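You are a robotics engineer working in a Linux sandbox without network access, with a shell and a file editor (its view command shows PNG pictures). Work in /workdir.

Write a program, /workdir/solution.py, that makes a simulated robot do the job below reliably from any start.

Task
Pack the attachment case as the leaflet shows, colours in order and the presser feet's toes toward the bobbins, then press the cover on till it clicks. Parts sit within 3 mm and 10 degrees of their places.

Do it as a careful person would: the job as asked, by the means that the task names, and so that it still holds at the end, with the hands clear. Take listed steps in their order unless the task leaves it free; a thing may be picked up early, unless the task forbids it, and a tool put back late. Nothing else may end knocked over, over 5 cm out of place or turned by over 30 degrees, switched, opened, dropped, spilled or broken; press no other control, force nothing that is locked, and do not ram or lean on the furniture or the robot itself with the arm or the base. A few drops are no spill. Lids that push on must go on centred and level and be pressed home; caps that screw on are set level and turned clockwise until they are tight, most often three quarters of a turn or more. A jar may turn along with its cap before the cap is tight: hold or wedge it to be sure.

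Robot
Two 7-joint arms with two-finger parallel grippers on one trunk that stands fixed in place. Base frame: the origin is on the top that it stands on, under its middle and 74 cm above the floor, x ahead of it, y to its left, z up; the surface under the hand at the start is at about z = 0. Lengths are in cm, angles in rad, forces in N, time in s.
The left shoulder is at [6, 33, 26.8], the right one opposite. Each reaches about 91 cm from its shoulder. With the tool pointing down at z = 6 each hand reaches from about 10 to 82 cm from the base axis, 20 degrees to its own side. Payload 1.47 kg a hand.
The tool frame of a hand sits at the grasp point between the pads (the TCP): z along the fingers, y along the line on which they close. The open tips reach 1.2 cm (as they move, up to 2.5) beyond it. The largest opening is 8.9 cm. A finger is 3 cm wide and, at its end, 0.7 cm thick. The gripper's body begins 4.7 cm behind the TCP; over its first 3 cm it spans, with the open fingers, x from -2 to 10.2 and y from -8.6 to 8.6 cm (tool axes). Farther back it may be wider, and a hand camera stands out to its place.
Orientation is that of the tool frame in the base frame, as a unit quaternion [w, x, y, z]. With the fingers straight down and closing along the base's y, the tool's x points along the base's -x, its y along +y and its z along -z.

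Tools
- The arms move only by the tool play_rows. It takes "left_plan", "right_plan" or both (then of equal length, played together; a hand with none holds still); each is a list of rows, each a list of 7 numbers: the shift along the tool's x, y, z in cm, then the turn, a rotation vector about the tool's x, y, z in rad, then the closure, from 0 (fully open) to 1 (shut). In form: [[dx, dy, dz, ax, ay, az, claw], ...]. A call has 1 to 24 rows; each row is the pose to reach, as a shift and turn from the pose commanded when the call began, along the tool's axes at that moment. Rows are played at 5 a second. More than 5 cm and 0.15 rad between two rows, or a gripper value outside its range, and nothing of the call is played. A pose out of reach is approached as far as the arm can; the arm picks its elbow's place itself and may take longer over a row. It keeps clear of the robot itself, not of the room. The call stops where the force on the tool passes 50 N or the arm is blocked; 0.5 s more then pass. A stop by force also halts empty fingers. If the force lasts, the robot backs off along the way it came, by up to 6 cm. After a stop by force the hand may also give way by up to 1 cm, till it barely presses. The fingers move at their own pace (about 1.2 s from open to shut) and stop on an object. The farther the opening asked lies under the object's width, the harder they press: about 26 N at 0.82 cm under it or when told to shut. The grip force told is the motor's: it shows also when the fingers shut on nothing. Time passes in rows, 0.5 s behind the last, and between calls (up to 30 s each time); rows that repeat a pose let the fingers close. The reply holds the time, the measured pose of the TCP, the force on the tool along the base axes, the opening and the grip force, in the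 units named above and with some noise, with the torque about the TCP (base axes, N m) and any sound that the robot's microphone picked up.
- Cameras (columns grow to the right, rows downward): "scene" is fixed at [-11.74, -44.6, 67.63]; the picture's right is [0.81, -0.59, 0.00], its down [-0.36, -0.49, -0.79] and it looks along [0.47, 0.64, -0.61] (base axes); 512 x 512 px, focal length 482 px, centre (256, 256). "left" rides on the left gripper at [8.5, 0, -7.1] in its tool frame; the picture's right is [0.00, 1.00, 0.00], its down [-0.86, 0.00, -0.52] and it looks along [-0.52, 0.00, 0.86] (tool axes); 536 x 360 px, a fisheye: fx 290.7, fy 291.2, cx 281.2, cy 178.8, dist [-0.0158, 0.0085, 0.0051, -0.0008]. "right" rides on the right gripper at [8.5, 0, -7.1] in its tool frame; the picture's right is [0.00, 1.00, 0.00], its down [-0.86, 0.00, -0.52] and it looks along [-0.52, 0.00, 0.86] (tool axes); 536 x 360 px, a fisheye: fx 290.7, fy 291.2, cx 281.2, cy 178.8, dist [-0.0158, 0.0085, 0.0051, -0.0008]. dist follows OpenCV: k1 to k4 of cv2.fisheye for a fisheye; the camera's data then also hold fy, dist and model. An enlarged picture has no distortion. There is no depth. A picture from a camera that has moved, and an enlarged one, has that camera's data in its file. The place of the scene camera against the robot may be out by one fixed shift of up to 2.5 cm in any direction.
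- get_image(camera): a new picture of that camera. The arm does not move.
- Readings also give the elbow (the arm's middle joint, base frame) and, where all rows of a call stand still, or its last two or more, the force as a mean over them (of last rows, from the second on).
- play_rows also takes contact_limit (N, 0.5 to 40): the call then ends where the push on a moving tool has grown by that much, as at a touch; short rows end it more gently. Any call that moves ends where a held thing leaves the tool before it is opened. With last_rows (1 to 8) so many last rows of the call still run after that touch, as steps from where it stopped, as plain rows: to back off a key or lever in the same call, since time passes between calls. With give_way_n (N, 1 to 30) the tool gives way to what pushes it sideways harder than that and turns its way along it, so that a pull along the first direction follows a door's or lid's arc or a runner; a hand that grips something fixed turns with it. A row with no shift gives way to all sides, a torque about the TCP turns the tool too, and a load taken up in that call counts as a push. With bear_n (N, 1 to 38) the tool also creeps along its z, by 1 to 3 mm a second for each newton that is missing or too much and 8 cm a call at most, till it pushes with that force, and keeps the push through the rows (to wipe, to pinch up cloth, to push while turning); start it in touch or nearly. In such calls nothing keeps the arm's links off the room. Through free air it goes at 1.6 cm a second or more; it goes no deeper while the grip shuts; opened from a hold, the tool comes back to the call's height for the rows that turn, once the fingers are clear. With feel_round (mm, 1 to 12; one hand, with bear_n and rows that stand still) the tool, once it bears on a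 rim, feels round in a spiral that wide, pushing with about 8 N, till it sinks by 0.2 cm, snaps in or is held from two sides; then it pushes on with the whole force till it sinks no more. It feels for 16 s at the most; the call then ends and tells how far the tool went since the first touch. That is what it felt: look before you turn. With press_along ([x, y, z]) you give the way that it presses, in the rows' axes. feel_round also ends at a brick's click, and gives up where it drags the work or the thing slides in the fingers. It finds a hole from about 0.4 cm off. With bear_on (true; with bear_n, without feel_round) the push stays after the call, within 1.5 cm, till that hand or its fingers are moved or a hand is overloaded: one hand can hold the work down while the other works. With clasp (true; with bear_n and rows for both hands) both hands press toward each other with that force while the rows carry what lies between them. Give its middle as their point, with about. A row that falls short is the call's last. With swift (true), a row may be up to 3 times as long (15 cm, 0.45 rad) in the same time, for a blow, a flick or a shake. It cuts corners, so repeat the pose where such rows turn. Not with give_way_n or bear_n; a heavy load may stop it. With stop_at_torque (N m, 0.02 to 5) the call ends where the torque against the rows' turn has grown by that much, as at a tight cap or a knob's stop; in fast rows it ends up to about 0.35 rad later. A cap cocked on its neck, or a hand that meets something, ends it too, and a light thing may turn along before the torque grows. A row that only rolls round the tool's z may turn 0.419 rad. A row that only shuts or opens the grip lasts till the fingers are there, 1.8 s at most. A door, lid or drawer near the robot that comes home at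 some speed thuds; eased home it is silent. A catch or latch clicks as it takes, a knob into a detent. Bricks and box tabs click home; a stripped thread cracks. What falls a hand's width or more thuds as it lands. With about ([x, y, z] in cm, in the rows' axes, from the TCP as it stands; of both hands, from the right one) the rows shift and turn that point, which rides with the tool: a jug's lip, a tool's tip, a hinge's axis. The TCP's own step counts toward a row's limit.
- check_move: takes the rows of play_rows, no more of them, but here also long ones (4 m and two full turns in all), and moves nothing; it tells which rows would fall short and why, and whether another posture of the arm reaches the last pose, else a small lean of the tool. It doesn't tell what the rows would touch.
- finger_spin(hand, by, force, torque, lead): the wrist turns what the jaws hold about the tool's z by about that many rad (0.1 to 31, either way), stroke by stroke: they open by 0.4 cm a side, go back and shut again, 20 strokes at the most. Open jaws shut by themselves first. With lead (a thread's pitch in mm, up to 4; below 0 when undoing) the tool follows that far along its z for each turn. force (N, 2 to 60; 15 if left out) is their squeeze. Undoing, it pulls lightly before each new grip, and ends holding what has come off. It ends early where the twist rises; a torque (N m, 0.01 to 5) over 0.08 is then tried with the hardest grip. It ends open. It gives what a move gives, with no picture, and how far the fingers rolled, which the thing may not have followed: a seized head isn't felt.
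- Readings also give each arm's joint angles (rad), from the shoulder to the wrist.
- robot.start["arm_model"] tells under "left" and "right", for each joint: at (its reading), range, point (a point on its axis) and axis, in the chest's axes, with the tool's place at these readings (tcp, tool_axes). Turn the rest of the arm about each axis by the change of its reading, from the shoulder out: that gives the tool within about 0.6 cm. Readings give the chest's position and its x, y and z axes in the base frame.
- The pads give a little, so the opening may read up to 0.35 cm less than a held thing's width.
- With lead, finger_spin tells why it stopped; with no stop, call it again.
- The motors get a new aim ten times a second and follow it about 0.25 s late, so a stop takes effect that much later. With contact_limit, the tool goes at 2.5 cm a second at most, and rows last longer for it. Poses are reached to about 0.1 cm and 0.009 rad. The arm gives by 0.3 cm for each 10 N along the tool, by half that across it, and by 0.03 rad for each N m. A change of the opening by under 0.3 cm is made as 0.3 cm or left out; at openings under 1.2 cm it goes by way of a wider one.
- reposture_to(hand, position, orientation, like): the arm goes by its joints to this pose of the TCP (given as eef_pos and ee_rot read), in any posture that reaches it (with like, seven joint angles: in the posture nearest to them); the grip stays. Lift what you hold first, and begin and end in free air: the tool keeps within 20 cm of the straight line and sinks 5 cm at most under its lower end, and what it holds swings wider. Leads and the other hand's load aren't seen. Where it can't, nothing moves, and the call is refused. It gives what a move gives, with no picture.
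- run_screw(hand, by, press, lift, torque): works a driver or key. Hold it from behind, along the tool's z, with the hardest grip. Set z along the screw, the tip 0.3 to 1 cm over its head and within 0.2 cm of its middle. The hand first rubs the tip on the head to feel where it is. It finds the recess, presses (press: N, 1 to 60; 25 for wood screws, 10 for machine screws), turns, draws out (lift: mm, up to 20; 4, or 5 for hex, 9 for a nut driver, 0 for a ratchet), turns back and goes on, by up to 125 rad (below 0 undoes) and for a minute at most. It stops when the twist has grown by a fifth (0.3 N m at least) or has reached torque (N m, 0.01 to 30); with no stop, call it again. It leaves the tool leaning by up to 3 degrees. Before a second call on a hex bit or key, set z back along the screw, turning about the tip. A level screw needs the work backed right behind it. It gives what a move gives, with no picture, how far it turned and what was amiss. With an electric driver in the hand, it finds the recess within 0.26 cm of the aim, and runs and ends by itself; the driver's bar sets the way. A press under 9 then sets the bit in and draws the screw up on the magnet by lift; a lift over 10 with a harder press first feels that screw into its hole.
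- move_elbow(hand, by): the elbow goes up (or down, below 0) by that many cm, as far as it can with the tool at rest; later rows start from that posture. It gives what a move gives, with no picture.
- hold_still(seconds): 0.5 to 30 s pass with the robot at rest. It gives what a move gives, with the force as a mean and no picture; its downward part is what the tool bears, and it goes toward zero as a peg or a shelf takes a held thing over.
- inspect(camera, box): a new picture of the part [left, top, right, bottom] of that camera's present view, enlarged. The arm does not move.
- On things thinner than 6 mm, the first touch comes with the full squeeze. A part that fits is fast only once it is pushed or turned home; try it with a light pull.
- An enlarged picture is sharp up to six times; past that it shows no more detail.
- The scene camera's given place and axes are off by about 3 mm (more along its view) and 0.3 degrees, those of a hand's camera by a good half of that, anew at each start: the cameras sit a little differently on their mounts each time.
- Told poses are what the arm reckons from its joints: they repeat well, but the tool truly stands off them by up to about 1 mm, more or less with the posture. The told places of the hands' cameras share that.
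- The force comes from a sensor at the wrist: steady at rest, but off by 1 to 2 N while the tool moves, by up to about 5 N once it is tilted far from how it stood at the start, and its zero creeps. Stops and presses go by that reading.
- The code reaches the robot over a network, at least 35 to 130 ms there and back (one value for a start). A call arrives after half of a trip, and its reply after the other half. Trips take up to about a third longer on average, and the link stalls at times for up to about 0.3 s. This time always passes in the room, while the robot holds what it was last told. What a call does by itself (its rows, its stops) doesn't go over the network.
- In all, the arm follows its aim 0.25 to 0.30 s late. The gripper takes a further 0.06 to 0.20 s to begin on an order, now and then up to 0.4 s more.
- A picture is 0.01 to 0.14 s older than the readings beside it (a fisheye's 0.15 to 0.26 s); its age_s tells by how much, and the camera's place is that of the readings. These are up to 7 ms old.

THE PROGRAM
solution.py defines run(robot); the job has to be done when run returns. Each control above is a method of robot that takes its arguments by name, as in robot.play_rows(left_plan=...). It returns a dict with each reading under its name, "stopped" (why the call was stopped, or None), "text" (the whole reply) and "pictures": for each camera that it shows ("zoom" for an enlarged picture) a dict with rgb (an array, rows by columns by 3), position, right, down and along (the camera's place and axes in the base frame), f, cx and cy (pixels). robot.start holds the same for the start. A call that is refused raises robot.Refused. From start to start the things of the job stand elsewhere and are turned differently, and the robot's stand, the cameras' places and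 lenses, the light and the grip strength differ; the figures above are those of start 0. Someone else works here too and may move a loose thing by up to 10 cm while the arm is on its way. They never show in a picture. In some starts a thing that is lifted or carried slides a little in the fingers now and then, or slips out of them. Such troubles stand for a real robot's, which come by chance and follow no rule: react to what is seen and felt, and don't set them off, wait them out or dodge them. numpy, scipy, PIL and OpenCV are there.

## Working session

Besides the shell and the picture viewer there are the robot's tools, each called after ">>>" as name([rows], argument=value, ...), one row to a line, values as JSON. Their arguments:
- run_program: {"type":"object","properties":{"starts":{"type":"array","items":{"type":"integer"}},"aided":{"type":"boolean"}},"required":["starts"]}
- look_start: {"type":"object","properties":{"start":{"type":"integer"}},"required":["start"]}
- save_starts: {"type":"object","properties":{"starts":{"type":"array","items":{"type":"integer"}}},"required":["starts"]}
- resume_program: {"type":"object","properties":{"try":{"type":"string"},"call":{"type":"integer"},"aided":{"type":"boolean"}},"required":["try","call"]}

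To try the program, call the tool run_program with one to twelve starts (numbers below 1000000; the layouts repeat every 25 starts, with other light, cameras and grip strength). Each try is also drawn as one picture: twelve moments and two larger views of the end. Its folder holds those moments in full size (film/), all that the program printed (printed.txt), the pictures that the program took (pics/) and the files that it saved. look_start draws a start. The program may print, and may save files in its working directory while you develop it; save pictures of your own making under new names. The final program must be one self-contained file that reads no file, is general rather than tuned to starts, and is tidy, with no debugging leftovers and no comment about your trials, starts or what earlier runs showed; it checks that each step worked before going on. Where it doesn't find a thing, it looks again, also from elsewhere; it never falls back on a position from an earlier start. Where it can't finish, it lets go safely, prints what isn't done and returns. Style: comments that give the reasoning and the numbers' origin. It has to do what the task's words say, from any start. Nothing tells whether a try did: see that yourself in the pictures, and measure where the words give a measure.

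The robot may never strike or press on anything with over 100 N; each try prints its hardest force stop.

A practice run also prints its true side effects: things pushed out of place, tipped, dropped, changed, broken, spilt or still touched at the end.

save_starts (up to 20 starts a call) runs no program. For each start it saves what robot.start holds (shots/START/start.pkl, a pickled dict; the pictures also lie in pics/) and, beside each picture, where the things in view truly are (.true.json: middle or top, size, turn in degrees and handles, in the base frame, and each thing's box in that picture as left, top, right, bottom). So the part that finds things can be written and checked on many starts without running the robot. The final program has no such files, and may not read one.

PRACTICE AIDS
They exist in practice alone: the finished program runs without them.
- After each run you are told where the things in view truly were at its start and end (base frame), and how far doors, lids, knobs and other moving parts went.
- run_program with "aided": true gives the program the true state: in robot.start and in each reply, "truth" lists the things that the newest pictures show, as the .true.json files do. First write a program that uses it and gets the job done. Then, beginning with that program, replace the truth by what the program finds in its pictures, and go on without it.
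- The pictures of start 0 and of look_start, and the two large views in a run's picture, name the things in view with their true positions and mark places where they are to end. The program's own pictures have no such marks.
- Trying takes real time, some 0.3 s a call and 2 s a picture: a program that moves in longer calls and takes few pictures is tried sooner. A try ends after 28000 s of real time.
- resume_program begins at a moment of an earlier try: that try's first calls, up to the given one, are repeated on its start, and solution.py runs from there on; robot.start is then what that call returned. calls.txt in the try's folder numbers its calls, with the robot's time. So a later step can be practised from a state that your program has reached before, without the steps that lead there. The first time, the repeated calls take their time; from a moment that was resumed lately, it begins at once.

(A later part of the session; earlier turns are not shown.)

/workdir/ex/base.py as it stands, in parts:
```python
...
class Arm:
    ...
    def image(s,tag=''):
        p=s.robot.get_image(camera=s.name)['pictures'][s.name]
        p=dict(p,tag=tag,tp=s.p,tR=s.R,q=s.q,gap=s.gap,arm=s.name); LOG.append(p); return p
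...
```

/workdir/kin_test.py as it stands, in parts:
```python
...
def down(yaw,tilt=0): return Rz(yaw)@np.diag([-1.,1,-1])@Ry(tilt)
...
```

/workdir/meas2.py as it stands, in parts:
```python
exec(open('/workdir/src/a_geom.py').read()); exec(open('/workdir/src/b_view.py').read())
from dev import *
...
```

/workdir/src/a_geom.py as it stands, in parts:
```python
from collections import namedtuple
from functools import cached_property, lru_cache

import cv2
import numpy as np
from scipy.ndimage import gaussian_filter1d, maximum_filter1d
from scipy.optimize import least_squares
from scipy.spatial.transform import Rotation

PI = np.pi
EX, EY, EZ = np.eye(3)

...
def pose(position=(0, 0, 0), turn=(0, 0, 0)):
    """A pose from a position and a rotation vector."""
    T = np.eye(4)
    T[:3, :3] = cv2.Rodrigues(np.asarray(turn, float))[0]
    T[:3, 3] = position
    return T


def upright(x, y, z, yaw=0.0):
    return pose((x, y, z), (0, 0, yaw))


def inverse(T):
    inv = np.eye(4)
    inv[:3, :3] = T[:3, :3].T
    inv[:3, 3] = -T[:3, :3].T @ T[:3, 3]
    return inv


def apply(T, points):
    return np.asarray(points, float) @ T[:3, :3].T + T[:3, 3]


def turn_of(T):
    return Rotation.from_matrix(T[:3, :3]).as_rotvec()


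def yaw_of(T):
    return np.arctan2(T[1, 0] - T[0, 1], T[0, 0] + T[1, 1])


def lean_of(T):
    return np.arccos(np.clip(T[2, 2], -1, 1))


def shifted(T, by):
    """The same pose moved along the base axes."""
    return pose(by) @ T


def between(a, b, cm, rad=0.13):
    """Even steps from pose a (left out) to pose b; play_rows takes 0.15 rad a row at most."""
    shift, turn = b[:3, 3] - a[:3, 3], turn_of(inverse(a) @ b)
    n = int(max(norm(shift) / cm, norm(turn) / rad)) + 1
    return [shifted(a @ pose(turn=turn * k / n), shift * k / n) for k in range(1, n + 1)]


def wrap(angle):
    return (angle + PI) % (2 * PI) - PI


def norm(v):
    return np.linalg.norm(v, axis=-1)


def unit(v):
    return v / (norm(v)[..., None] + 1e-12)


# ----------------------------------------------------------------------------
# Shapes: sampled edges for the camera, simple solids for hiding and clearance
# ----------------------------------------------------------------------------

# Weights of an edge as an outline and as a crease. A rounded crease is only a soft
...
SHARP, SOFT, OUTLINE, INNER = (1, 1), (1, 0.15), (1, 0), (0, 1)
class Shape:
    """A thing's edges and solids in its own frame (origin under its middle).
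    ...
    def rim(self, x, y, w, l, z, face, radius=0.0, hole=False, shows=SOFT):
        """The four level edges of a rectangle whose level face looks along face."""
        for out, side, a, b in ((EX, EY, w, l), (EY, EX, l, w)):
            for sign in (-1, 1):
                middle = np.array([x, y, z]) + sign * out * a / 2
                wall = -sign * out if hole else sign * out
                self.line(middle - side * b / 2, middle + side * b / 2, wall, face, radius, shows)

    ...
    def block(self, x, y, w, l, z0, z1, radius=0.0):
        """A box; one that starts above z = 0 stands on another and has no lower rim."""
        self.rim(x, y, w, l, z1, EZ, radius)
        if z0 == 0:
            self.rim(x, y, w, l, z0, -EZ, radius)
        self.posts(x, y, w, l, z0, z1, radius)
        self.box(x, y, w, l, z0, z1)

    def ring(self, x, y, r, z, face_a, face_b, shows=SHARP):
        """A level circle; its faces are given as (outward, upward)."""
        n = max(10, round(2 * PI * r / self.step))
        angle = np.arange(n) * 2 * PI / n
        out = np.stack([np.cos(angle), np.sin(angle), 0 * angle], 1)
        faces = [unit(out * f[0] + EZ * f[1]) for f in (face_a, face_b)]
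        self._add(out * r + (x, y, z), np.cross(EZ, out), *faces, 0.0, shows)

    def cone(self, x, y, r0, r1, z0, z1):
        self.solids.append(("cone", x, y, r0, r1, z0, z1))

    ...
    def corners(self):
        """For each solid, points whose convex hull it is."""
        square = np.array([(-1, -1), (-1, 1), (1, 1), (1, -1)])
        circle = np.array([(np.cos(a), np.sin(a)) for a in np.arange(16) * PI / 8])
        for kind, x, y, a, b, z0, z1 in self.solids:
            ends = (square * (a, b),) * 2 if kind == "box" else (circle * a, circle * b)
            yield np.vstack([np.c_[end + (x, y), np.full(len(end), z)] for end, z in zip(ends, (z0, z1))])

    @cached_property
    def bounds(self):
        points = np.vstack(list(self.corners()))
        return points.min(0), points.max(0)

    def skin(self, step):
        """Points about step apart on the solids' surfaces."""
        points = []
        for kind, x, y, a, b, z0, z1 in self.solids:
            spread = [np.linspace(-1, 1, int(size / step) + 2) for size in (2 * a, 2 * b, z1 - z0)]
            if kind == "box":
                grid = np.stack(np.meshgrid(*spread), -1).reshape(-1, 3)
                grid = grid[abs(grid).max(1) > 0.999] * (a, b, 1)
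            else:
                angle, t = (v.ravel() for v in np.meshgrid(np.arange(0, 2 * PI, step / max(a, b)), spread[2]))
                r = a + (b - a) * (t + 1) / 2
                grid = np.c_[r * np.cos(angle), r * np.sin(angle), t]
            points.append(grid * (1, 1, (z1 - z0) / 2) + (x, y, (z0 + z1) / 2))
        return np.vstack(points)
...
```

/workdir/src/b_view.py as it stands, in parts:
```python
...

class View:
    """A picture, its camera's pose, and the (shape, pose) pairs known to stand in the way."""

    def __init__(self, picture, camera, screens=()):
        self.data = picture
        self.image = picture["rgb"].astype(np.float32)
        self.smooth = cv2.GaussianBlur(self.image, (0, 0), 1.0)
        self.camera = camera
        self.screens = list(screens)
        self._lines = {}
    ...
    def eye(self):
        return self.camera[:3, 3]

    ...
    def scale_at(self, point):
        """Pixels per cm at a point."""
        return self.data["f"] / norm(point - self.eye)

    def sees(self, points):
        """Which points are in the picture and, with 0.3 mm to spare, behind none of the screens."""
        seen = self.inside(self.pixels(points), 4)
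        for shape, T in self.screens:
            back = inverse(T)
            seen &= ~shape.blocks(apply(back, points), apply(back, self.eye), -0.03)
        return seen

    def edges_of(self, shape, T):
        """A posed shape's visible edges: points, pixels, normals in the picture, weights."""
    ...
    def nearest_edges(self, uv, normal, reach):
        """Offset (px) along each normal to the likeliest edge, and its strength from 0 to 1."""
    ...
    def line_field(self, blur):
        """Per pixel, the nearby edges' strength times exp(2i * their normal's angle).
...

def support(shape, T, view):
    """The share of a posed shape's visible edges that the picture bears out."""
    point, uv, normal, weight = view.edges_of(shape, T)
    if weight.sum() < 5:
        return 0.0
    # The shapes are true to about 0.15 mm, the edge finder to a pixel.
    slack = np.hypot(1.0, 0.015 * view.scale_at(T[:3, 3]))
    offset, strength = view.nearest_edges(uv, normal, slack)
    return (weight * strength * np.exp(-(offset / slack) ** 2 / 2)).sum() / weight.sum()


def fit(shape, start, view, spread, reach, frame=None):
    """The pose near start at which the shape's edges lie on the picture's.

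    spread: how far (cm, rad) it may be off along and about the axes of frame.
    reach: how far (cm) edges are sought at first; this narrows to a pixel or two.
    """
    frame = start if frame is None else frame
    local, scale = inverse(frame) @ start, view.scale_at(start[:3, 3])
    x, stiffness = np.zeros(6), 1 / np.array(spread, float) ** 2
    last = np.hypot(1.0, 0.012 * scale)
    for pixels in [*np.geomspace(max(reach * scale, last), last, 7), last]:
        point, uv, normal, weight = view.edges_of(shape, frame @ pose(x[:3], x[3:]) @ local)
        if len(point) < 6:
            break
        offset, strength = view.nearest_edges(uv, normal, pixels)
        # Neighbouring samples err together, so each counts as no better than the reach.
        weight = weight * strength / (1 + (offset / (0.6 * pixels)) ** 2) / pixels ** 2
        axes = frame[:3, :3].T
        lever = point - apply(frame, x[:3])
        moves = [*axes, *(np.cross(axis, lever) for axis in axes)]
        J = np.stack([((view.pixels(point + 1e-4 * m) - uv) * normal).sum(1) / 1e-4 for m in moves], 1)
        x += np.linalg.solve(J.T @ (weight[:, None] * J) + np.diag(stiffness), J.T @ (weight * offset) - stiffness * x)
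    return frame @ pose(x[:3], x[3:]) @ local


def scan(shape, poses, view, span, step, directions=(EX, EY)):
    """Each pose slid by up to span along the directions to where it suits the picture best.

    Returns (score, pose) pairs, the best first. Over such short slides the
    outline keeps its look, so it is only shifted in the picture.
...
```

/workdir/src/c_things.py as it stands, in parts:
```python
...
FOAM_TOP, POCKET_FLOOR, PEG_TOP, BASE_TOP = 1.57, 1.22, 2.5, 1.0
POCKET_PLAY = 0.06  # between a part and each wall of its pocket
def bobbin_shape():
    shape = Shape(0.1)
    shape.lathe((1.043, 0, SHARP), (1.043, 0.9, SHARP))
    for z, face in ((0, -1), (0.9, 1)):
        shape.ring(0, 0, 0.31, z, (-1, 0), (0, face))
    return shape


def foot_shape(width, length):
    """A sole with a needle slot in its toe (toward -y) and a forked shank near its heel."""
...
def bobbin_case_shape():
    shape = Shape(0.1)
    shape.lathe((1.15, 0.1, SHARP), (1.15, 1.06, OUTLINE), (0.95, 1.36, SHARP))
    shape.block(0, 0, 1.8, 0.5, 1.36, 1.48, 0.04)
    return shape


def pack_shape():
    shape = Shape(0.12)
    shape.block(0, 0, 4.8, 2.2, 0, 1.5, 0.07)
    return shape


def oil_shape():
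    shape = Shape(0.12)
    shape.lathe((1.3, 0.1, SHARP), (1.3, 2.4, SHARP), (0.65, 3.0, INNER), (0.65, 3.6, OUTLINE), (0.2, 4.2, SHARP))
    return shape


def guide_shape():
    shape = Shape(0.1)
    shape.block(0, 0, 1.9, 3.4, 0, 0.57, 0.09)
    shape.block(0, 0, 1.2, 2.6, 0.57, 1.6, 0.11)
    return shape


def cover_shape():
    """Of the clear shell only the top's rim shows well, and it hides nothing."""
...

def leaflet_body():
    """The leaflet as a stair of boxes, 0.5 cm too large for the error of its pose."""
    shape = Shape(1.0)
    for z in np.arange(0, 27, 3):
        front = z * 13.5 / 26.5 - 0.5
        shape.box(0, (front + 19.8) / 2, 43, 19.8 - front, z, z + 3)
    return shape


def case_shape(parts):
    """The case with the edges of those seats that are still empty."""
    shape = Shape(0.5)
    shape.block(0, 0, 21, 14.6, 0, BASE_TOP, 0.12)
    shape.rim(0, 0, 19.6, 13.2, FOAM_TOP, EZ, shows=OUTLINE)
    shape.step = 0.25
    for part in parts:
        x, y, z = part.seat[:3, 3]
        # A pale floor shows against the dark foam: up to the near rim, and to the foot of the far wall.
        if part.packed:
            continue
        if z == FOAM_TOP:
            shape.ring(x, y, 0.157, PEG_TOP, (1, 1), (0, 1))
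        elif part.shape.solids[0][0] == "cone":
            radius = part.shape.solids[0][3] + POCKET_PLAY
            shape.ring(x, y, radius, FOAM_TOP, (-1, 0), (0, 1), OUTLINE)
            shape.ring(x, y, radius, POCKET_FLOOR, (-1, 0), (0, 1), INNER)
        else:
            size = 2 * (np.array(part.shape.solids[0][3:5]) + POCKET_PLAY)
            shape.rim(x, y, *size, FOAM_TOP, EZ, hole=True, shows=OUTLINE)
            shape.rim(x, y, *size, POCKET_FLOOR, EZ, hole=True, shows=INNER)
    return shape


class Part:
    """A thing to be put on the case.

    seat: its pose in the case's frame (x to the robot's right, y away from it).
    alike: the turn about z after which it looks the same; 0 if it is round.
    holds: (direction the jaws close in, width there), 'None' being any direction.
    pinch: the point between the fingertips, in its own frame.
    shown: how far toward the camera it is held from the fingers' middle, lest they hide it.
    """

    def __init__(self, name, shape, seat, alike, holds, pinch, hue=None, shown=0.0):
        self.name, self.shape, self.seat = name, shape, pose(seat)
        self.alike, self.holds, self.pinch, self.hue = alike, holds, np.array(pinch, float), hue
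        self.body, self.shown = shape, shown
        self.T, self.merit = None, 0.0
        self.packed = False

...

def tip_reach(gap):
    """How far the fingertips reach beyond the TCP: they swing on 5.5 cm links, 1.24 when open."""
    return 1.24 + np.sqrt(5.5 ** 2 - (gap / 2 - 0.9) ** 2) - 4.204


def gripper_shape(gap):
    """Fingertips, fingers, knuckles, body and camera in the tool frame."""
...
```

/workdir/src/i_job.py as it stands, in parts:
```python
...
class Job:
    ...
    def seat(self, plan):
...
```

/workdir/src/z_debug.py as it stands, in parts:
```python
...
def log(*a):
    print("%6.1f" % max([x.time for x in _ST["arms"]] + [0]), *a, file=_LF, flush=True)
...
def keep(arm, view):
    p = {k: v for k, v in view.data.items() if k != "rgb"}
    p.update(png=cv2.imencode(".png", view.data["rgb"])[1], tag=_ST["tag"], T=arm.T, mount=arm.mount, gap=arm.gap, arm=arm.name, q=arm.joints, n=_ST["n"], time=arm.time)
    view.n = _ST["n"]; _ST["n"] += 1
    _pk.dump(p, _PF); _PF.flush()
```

View /workdir/start0/pics/000_scene.png

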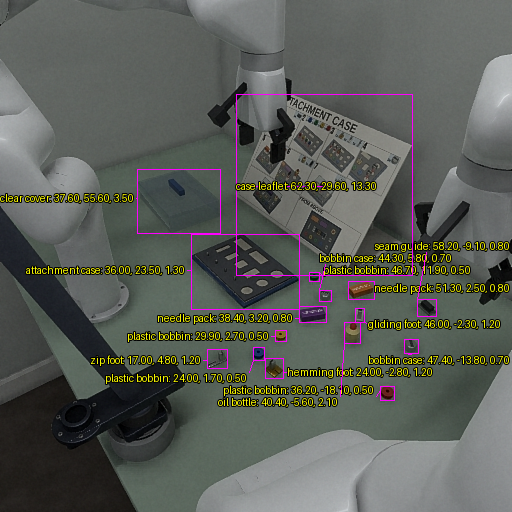

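```bash
cd /workdir && cp -r src src_old && python - <<'EOF'
import re
def sub(path, old, new, count=1):
    s=open(path).read()
    assert old in s, (path, old)
    open(path,'w').write(s.replace(old,new,count))

# ---- a_geom
sub('src/a_geom.py','''from functools import cached_property, lru_cache

import cv2
import numpy as np
from scipy.ndimage import gaussian_filter1d, maximum_filter1d
from scipy.optimize import least_squares
from scipy.spatial.transform import Rotation
''','''from functools import cached_property, lru_cache
from itertools import islice, product

import cv2
import numpy as np
from scipy.ndimage import gaussian_filter1d, maximum_filter1d
from scipy.optimize import least_squares
from scipy.spatial import ConvexHull
from scipy.spatial.transform import Rotation
''')
sub('src/a_geom.py','''def between(a, b''','''def turned(T, point, turn):
    """The same pose turned about a point, by a rotation vector in the base axes."""
    return pose(point, turn) @ pose(-point) @ T


def between(a, b''')
sub('src/a_geom.py','''def unit(v):
    return v / (norm(v)[..., None] + 1e-12)
''','''def unit(v):
    return v / (norm(v)[..., None] + 1e-12)


def first(pair):
    """The key by which (score, thing) and (cost, thing) pairs are sorted."""
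    return pair[0]
''')
sub('src/a_geom.py','''    @cached_property
    def bounds(self):
        points = np.vstack(list(self.corners()))
        return points.min(0), points.max(0)
''','''    @cached_property
    def hull(self):
        return np.vstack(list(self.corners()))

    @cached_property
    def bounds(self):
        return self.hull.min(0), self.hull.max(0)

    def lowest(self, T):
        return apply(T, self.hull)[:, 2].min()
''')

# ---- b_view
s=open('src/b_view.py').read()
s=s[:s.index('def support(')]+'''def support(shape, T, view):
    """The share of a posed shape's visible edges that the picture bears out."""
    point, uv, normal, weight = view.edges_of(shape, T)
    if not len(point):
        return 0.0
    # The shapes are true to about 0.15 mm, the edge finder to a pixel.
    slack = np.hypot(1.0, 0.015 * view.scale_at(T[:3, 3]))
    offset, strength = view.nearest_edges(uv, normal, slack)
    return (weight * strength * np.exp(-(offset / slack) ** 2 / 2)).sum() / max(weight.sum(), FEW_EDGES)


def fit(shape, start, views, spread, reach, frame=None):
    """The pose near start at which the shape's edges lie on those of the pictures.

    spread: how far (cm, rad) it may be off along and about the axes of frame.
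    reach: how far (cm) edges are sought at first; this narrows to a pixel or two.
    """
    frame = start if frame is None else frame
    local, axes = inverse(frame) @ start, frame[:3, :3].T
    x, stiffness = np.zeros(6), 1 / np.array(spread, float) ** 2
    for wideness in [*np.linspace(1, 0, 7), 0]:
        T, A, b = frame @ pose(x[:3], x[3:]) @ local, np.diag(stiffness), -stiffness * x
        for view in views:
            point, uv, normal, weight = view.edges_of(shape, T)
            if len(point) < 6:
                continue
            scale = view.scale_at(T[:3, 3])
            last = np.hypot(1.0, 0.012 * scale)
            pixels = last * max(reach * scale / last, 1) ** wideness
            offset, strength = view.nearest_edges(uv, normal, pixels)
            # Neighbouring samples err together, so each counts as no better than the reach.
            weight = weight * strength / (1 + (offset / (0.6 * pixels)) ** 2) / pixels ** 2
            moves = [*axes, *(np.cross(axis, point - apply(frame, x[:3])) for axis in axes)]
            J = np.stack([((view.pixels(point + 1e-4 * m) - uv) * normal).sum(1) / 1e-4 for m in moves], 1)
            A, b = A + J.T @ (weight[:, None] * J), b + J.T @ (weight * offset)
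        x += np.linalg.solve(A, b)
    return frame @ pose(x[:3], x[3:]) @ local


def scan(shape, poses, view, span, step, directions=(EX, EY)):
    """Each pose slid by up to span along the directions to where it suits the picture best.

    Returns (score, pose) pairs, the best first. Over such short slides the
    outline keeps its look, so it is only shifted in the picture.
    """
    field = view.line_field(0.7 * step * view.scale_at(poses[0][:3, 3]))
    steps = np.arange(-round(span / step), round(span / step) + 1) * step
    slides = np.stack(np.meshgrid(*[steps] * len(directions)), -1).reshape(-1, len(directions)) @ directions
    found = []
    for T in poses:
        point, uv, normal, weight = view.edges_of(shape, T)
        if len(point) < 6:
            found.append((0.0, T))
            continue
        middle = point.mean(0)
        at = np.rint(uv + (view.pixels(middle + slides) - view.pixels(middle))[:, None]).astype(int)
        lines = field[np.clip(at[..., 1], 0, field.shape[0] - 1), np.clip(at[..., 0], 0, field.shape[1] - 1)]
        score = (lines @ (weight * (normal[:, 0] - 1j * normal[:, 1]) ** 2)).real / max(weight.sum(), FEW_EDGES)
        found.append((score.max(), shifted(T, slides[score.argmax()])))
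    return sorted(found, key=first, reverse=True)
'''
s=s.replace('''class View:
''','''FEW_EDGES = 30  # fewer samples than this, half a bobbin's rim, can fit by chance and count for less


class View:
''',1)
open('src/b_view.py','w').write(s)

# ---- c_things
s=open('src/c_things.py').read()
a=s.index('def leaflet_body'); b=s.index('def case_shape')
s=s[:a]+'''def leaflet_body():
    """The leaflet as a stair of boxes, 0.3 cm too large for the error of its pose."""
    shape = Shape(1.0)
    for z in np.arange(0, 27, 1.5):
        front = z * 13.5 / 26.5 - 0.3
        shape.box(0, (front + 19.6) / 2, 42.6, 19.6 - front, z, z + 1.5)
    return shape


'''+s[b:]
a=s.index('def case_shape'); b=s.index('def tip_reach')
s=s[:a]+'''def case_shape(parts):
    """The case with the edges of those seats that are still empty."""
    shape = Shape(0.5)
    shape.block(0, 0, 21, 14.6, 0, BASE_TOP, 0.12)
    shape.rim(0, 0, 19.6, 13.2, FOAM_TOP, EZ, shows=OUTLINE)
    shape.step = 0.25
    for part in (part for part in parts if not part.packed):
        x, y, _ = part.seat[:3, 3]
        half = np.array(part.shape.solids[0][3:5]) + POCKET_PLAY
        if part.on_peg:
            shape.ring(x, y, 0.157, PEG_TOP, (1, 1), (0, 1))
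            continue
        # A pale floor shows against the dark foam: up to the near rim, and to the foot of the far wall.
        for z, shows in ((FOAM_TOP, OUTLINE), (POCKET_FLOOR, INNER)):
            if part.round:
                shape.ring(x, y, half[0], z, (-1, 0), (0, 1), shows)
            else:
                shape.rim(x, y, *2 * half, z, EZ, hole=True, shows=shows)
    return shape


class Part:
    """A thing of the job, and what is known of where it is: its pose T, or None.

    seat: its place in the case's frame (x to the robot's right, y away from it).
    alike: the turn about z after which it looks the same; 0 for any.
    holds: (direction in which the jaws may close, width there); 'None' is any direction.
    pinch: the point between the fingertips, in its own frame.
    hue: of its colour, in degrees; None for bare metal and black.
    shown: how far toward the camera it is held from the fingers' middle, lest they hide it.
    """

    def __init__(self, name, shape, seat, alike, holds, pinch, hue=None, shown=0.0):
        self.name, self.shape, self.body, self.seat = name, shape, shape, pose(seat)
        self.alike, self.holds, self.pinch, self.hue, self.shown = alike, holds, np.array(pinch, float), hue, shown
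        self.round = any(direction is None for direction, _ in holds)
        self.on_peg = seat[2] == FOAM_TOP  # bobbins: they have no upside
        self.lettered = name.endswith("pack")
        self.T, self.merit, self.packed = None, 0.0, False
        self.last_seen, self.steps, self.failed = None, 0, []

    @property
    def middle(self):
        return np.mean(self.body.bounds, 0)

    @property
    def place(self):
        return apply(self.T, self.middle)

    @property
    def standing(self):
        return lean_of(self.T) < 0.06

    def lose(self):
        self.last_seen = self.last_seen if self.T is None else self.place
        self.T, self.merit, self.packed = None, 0.0, False

    def aligned(self, T, like):
        """Of the poses that look the same as T, the one whose yaw is nearest to that of like."""
        turn = yaw_of(inverse(T) @ like)
        return T @ pose(turn=(self.alike * round(turn / self.alike) if self.alike else turn) * EZ)


def job_parts():
    """The parts in the leaflet's order, with the seats that it shows for them."""
    parts = []
    for i, (colour, hue) in enumerate((("red", 0), ("yellow", 50), ("green", 140), ("blue", 220))):
        parts.append(Part(colour + " bobbin", bobbin_shape(), (-7.5 + 3.6 * i, -4.5, FOAM_TOP), 0,
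                          [(None, 2.1)], (0, 0, 0.2), hue))
    for name, x, size, hue in (("zip", -7.7, (1.1, 3.6), None), ("gliding", -4.1, (1.6, 3.0), None),
                               ("hemming", -0.5, (2.2, 2.5), 42)):
        parts.append(Part(name + " foot", foot_shape(*size), (x, -0.2, POCKET_FLOOR), 2 * PI,
                          [(PI / 2, 1.0), (0, 0.8)], (0, size[1] / 2 - 0.85, 0.9), hue, 0.8))
    for y in (-4.3, -0.3):
        parts.append(Part("bobbin case", bobbin_case_shape(), (7.4, y, POCKET_FLOOR), PI,
                          [(None, 2.3)], (0, 0, 0.5)))
    for colour, x, hue in (("orange", -6.4, 25), ("purple", -0.2, 290)):
        parts.append(Part(colour + " needle pack", pack_shape(), (x, 4.4, POCKET_FLOOR), PI,
                          [(PI / 2, 2.2), (0, 4.8)], (0, 0, 0.55), hue))
    parts.append(Part("oil bottle", oil_shape(), (7.0, 4.0, POCKET_FLOOR), 0, [(None, 2.6)], (0, 0, 0.7), 50))
    parts.append(Part("seam guide", guide_shape(), (3.4, -0.2, POCKET_FLOOR), PI,
                      [(0, 1.2), (PI / 2, 2.6)], (0, 0, 0.75), None, 0.7))
    return parts


def job_cover():
    cover = Part("cover", cover_shape(), (0, 0, BASE_TOP), PI, [(PI / 2, 1.6), (0, 6.9)], (0, 0, 5.4), 220)
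    cover.body = Shape(1)
    cover.body.box(0, 0, 20.4, 14, 0, 5.2)
    cover.body.box(0, 0, 6.9, 1.6, 5.2, 7.0)
    return cover


def job_case(parts):
    case = Part("case", Shape(1), (0, 0, 0), 2 * PI, [], (0, 0, 0))
    case.body.box(0, 0, 21, 14.6, 0, BASE_TOP)
    case.body.box(0, 0, 19.6, 13.2, BASE_TOP, FOAM_TOP)
    for part in parts:
        if part.on_peg:
            case.body.cone(*part.seat[:2, 3], 0.27, 0.27, FOAM_TOP, PEG_TOP)
    return case


'''+s[b:]
open('src/c_things.py','w').write(s)
EOF
cat > src/d_arm.py <<'EOF'


# ----------------------------------------------------------------------------
# An arm with its hand and camera
# ----------------------------------------------------------------------------

OPEN = 8.9
# The hand camera in the tool frame, as described: it looks 31 degrees in toward the fingers.
MOUNT = pose((8.5, 0, -7.1), (0, -0.5428, 0)) @ pose(turn=(0, 0, PI / 2))
# Kept from the joints' stops (rad): at one the robot would swing its elbow out, except at the elbow's own.
OFF_STOPS = np.array([0.12, 0.12, 0.12, 0.06, 0.12, 0.12, 0.12])


class Mishap(Exception):
    """A step did not work out; the job looks again and goes on from what it then sees."""


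def hand_pose(position, yaw, tilt=0.0):
    """Fingers down, the camera looking toward yaw; a tilt of 0.54 turns its view straight down."""
    return upright(*position, yaw) @ pose(turn=(0, PI + tilt, 0))


def heading(T):
    """The yaw of hand_pose: the line on which the jaws close stays about level."""
    return np.arctan2(-T[0, 1], T[1, 1])


def backed(T, cm):
    return T @ pose((0, 0, -cm))


class Arm:
    def __init__(self, robot, name):
        self.robot, self.name = robot, name
        model, chest = robot.start["arm_model"][name], np.array(robot.start["chest position"])
        self.pivots, self.axes = np.array(model["point"]) + chest, np.array(model["axis"])
        self.zero, self.limits = np.array(model["at"]), np.array(model["range"]).T
        # With the third joint past a quarter turn, the elbow would fold over to its other side.
        self.limits[:, 2] = -1.7, 1.7
        self.home = pose(model["tcp"] + chest)
        self.home[:3, :3] = Rotation.from_matrix(np.transpose(model["tool_axes"])).as_matrix()
        self.shoulder = self.pivots[0]
        self.side = np.sign(self.shoulder[1])
        self.mount, self.calibrated, self.parked = MOUNT, False, False
        self.asked, self.heard = OPEN, ""
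        self.read(robot.start)

    def ask(self, control, **arguments):
        try:
            return getattr(self.robot, control)(**arguments)
        except self.robot.Refused as refusal:
            raise Mishap(f"{control} was refused: {refusal}") from refusal

    def read(self, reply):
        w, x, y, z = reply[self.name + "_ee_rot"]
        self.T = pose(reply[self.name + "_eef_pos"], Rotation.from_quat([x, y, z, w]).as_rotvec())
        self.joints = np.array(reply[self.name + "_joint angles"])
        self.gap = reply[self.name + "_finger_gap"]
        self.force = np.array(reply[self.name + "_contact_force"])
        self.stopped = reply["stopped"]
        self.heard += str(reply.get("heard") or "")
        self.time = reply["time"]  # DBG
        if (self.stopped and "contact" not in self.stopped) or reply.get("heard"): log(self.name, "STOP", self.stopped, "HEARD", reply.get("heard"), "at", self.T[:3, 3].round(2), "gap", self.gap, "F", self.force)  # DBG

    def chain(self, joints):
        """The tool's pose and the joints' pivots and axes at these joint angles."""
        R, shift = np.eye(3), np.zeros(3)
        pivots, axes = np.empty((7, 3)), np.empty((7, 3))
        for i, angle in enumerate(joints - self.zero):
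            pivots[i], axes[i] = R @ self.pivots[i] + shift, R @ self.axes[i]
            R = R @ cv2.Rodrigues(self.axes[i] * angle)[0]
            shift = pivots[i] - R @ self.pivots[i]
        T = pose(shift)
        T[:3, :3] = R
        return T @ self.home, pivots, axes

    def solve(self, joints, goal, rounds=5, free=1):
        """The joint angles at a nearby goal, or None. Like the robot, it moves the (free) joints least."""
        # A joint that starts close to its stop may stay that close.
        low = np.minimum(self.limits[0] + OFF_STOPS, joints - 0.02)
        high = np.maximum(self.limits[1] - OFF_STOPS, joints + 0.02)
        for _ in range(rounds):
            T, pivots, axes = self.chain(joints)
            # 30 cm, about a link's length, weigh as much as one rad.
            error = np.r_[(goal - T)[:3, 3] / 30, cv2.Rodrigues(goal[:3, :3] @ T[:3, :3].T)[0].ravel()]
            if norm(error) < 0.003:
                return joints if ((low < joints) & (joints < high)).all() else None
            J = np.vstack([np.cross(axes, T[:3, 3] - pivots).T / 30, axes.T]) * free
            step = J.T @ np.linalg.solve(J @ J.T + 1e-4 * np.eye(6), error)
            joints = joints + step / max(abs(step).max() / 0.3, 1)
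        return None

    def posture(self, T):
        """The joint angles at T with the elbow at its highest, where the third joint is at 0; or None."""
        guess = np.array([-self.side * self.bearing(T), 0, 0, 2.0, 0, 1.0, self.side * self.twist(T)])
        return self.solve(np.clip(guess, -2.9, 2.9), T, 20, np.arange(7) != 2)

    def raise_elbow(self):
        """Left to itself the elbow wanders aside. At its highest it is in line with the hand, away from walls."""
        if abs(self.joints[2]) > 0.25:
            before = self.joints  # DBG
            self.read(self.ask("move_elbow", hand=self.name, by=20))
            log("elbow", self.name, before, self.joints[:3])  # DBG

    def links(self, joints):
        """Middles of balls that, 7 cm in radius, take in the arm from shoulder to flange."""
        _, pivots, axes = self.chain(joints)
        bend = pivots[4] + axes[4] * (axes[4] @ (pivots[3] - pivots[4]))
        knots = (pivots[1], pivots[2], pivots[3], bend, pivots[4], pivots[6])
        return np.vstack([np.linspace(a, b, n) for a, b, n in zip(knots, knots[1:], (5, 2, 2, 7, 3))])

    def bearing(self, T):
        return np.arctan2(T[1, 3] - self.shoulder[1], T[0, 3] - self.shoulder[0])

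    def twist(self, T):
        """About the last joint's angle: 0 with the camera on the far side, at its stop near pi."""
        return wrap(heading(T) - self.bearing(T) - PI)

    def over(self, point, twist, tilt):
        return hand_pose(point, self.bearing(pose(point)) + PI + twist, tilt)

    def aimed(self, point, twist, tilt, distance):
        """A pose from which the camera has a point in the middle of its picture."""
        T = self.over(point, twist, tilt)
        return shifted(T, point - apply(T @ MOUNT, distance * EZ))

    def rows(self, poses):
        closure = float(np.clip(1 - self.asked / OPEN, 0, 1))
        rows, last = [], np.zeros(3)
        for T in poses:
            step = inverse(self.T) @ T
            turn = turn_of(step)
            # Past half a circle the vector would flip, and the robot would turn the other way round.
            last = min(turn, turn - 2 * PI * unit(turn), key=lambda v: norm(v - last))
            rows.append([*map(float, (*step[:3, 3], *last)), closure])
        return {self.name + "_plan": rows}

    def play(self, poses, **options):
        """Runs through the poses, a row each; returns why it was stopped, or None."""
        # 20 rows a call keep a call's turn under half a circle.
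        for start in range(0, len(poses), 20):
            lead_in = between(self.T, poses[start], 4.9, 0.145)
            if len(lead_in) > 2:
                raise Mishap("the arm fell short of its way")
            self.read(self.ask("play_rows", **self.rows(lead_in + poses[start + 1:start + 20]), **options))
            if self.stopped:
                return self.stopped
        return None

    def follow(self, poses):
        """A move through free air; a row at rest at its end lets the arm settle."""
        if self.play(poses + poses[-1:]):
            raise Mishap("the move was stopped: " + self.stopped)
        if norm((self.T - poses[-1])[:3, 3]) > 0.6:
            raise Mishap("the arm fell short of its goal")

    def go(self, goal, cm=1.5):
        self.follow(between(self.T, goal, cm))

    def land(self, goal):
        """Arrives within 0.2 mm. The robot ignores a last 1 mm or 0.009 rad, so the last row is longer."""
        near = shifted(goal, 0.3 * EZ) @ pose(turn=(0, 0, 0.025))
        self.follow(between(self.T, near, 1.5) + [goal, goal])

    def feel(self, goal, cm, newtons):
        """Goes toward goal in rows of so many cm; returns whether a push of so many newtons stopped it."""
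        return bool(self.play(between(self.T, goal, cm) + [goal], contact_limit=newtons))

    def set_gap(self, gap):
        self.asked = min(gap, OPEN)
        self.play([self.T] * 3)

    def would_follow(self, *legs):
        """Asks the robot, which knows its reach and its own body best; it takes 24 rows."""
        picks = [leg[i] for leg in legs for i in np.unique(np.linspace(0, len(leg) - 1, 11).astype(int))]
        try:
            reply = self.ask("check_move", **self.rows(picks))
        except Mishap:
            return False
        if "every row is in reach" not in reply["text"]: log("check", reply["text"][:300])  # DBG
        return "fall short" not in reply["text"]

    def view(self, picture):
        # The told camera pose is off by more than the tool's pose with the mount behind it.
        view = View(picture, self.T @ self.mount, [(gripper_shape(self.gap), self.T)])
        keep(self, view)  # DBG
        return view

    def look(self):
        return self.view(self.ask("get_image", camera=self.name)["pictures"][self.name])

    def zoom(self, point, radius):
        """An enlarged picture of a ball round a point, as far as the camera has it in view."""
        whole = View(self.robot.start["pictures"][self.name], self.T @ self.mount)
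        middle, half = whole.pixels(point), radius * whole.scale_at(point)
        size = np.array(whole.image.shape[1::-1]) - 1
        middle = np.clip(middle, 4, size - 4)
        box = np.r_[np.maximum(middle - half, 0), np.minimum(middle + half, size)]
        return self.view(self.ask("inspect", camera=self.name, box=[int(v) for v in box])["pictures"]["zoom"])
EOF
grep -h "STOP" runs/016_start2/log.txt | cut -c1-200 | sort -k4,8 -u | head -5; grep -h "STOP" runs/01[45]*/log.txt | cut -d' ' -f3-14 | sed 's/[0-9.-]//g' | sort | uniq -c | sort -rn | head
```

```text
  82.5 left STOP stopped in row 10 (left hand): the force on the tool changed by as much as was asked; the commanded pose now lies on the row's line, as far along as the tool got HEARD  at [40.44 23.7
 106.1 left STOP stopped in row 14 (left hand): the force on the tool changed by as much as was asked; the commanded pose now lies on the row's line, as far along as the tool got HEARD  at [31.55 23.8
     26 right STOP stopped in row  (right hand): the force on the
     13 left STOP stopped in row  (left hand): the force on the
      2  left STOP stopped in row  (left hand): the force on
      1 right STOP stopped in row  (right hand): the held thing left
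      1  right STOP stopped in row  (right hand): the force on
      1  left STOP stopped in row  (left hand): the held thing
```

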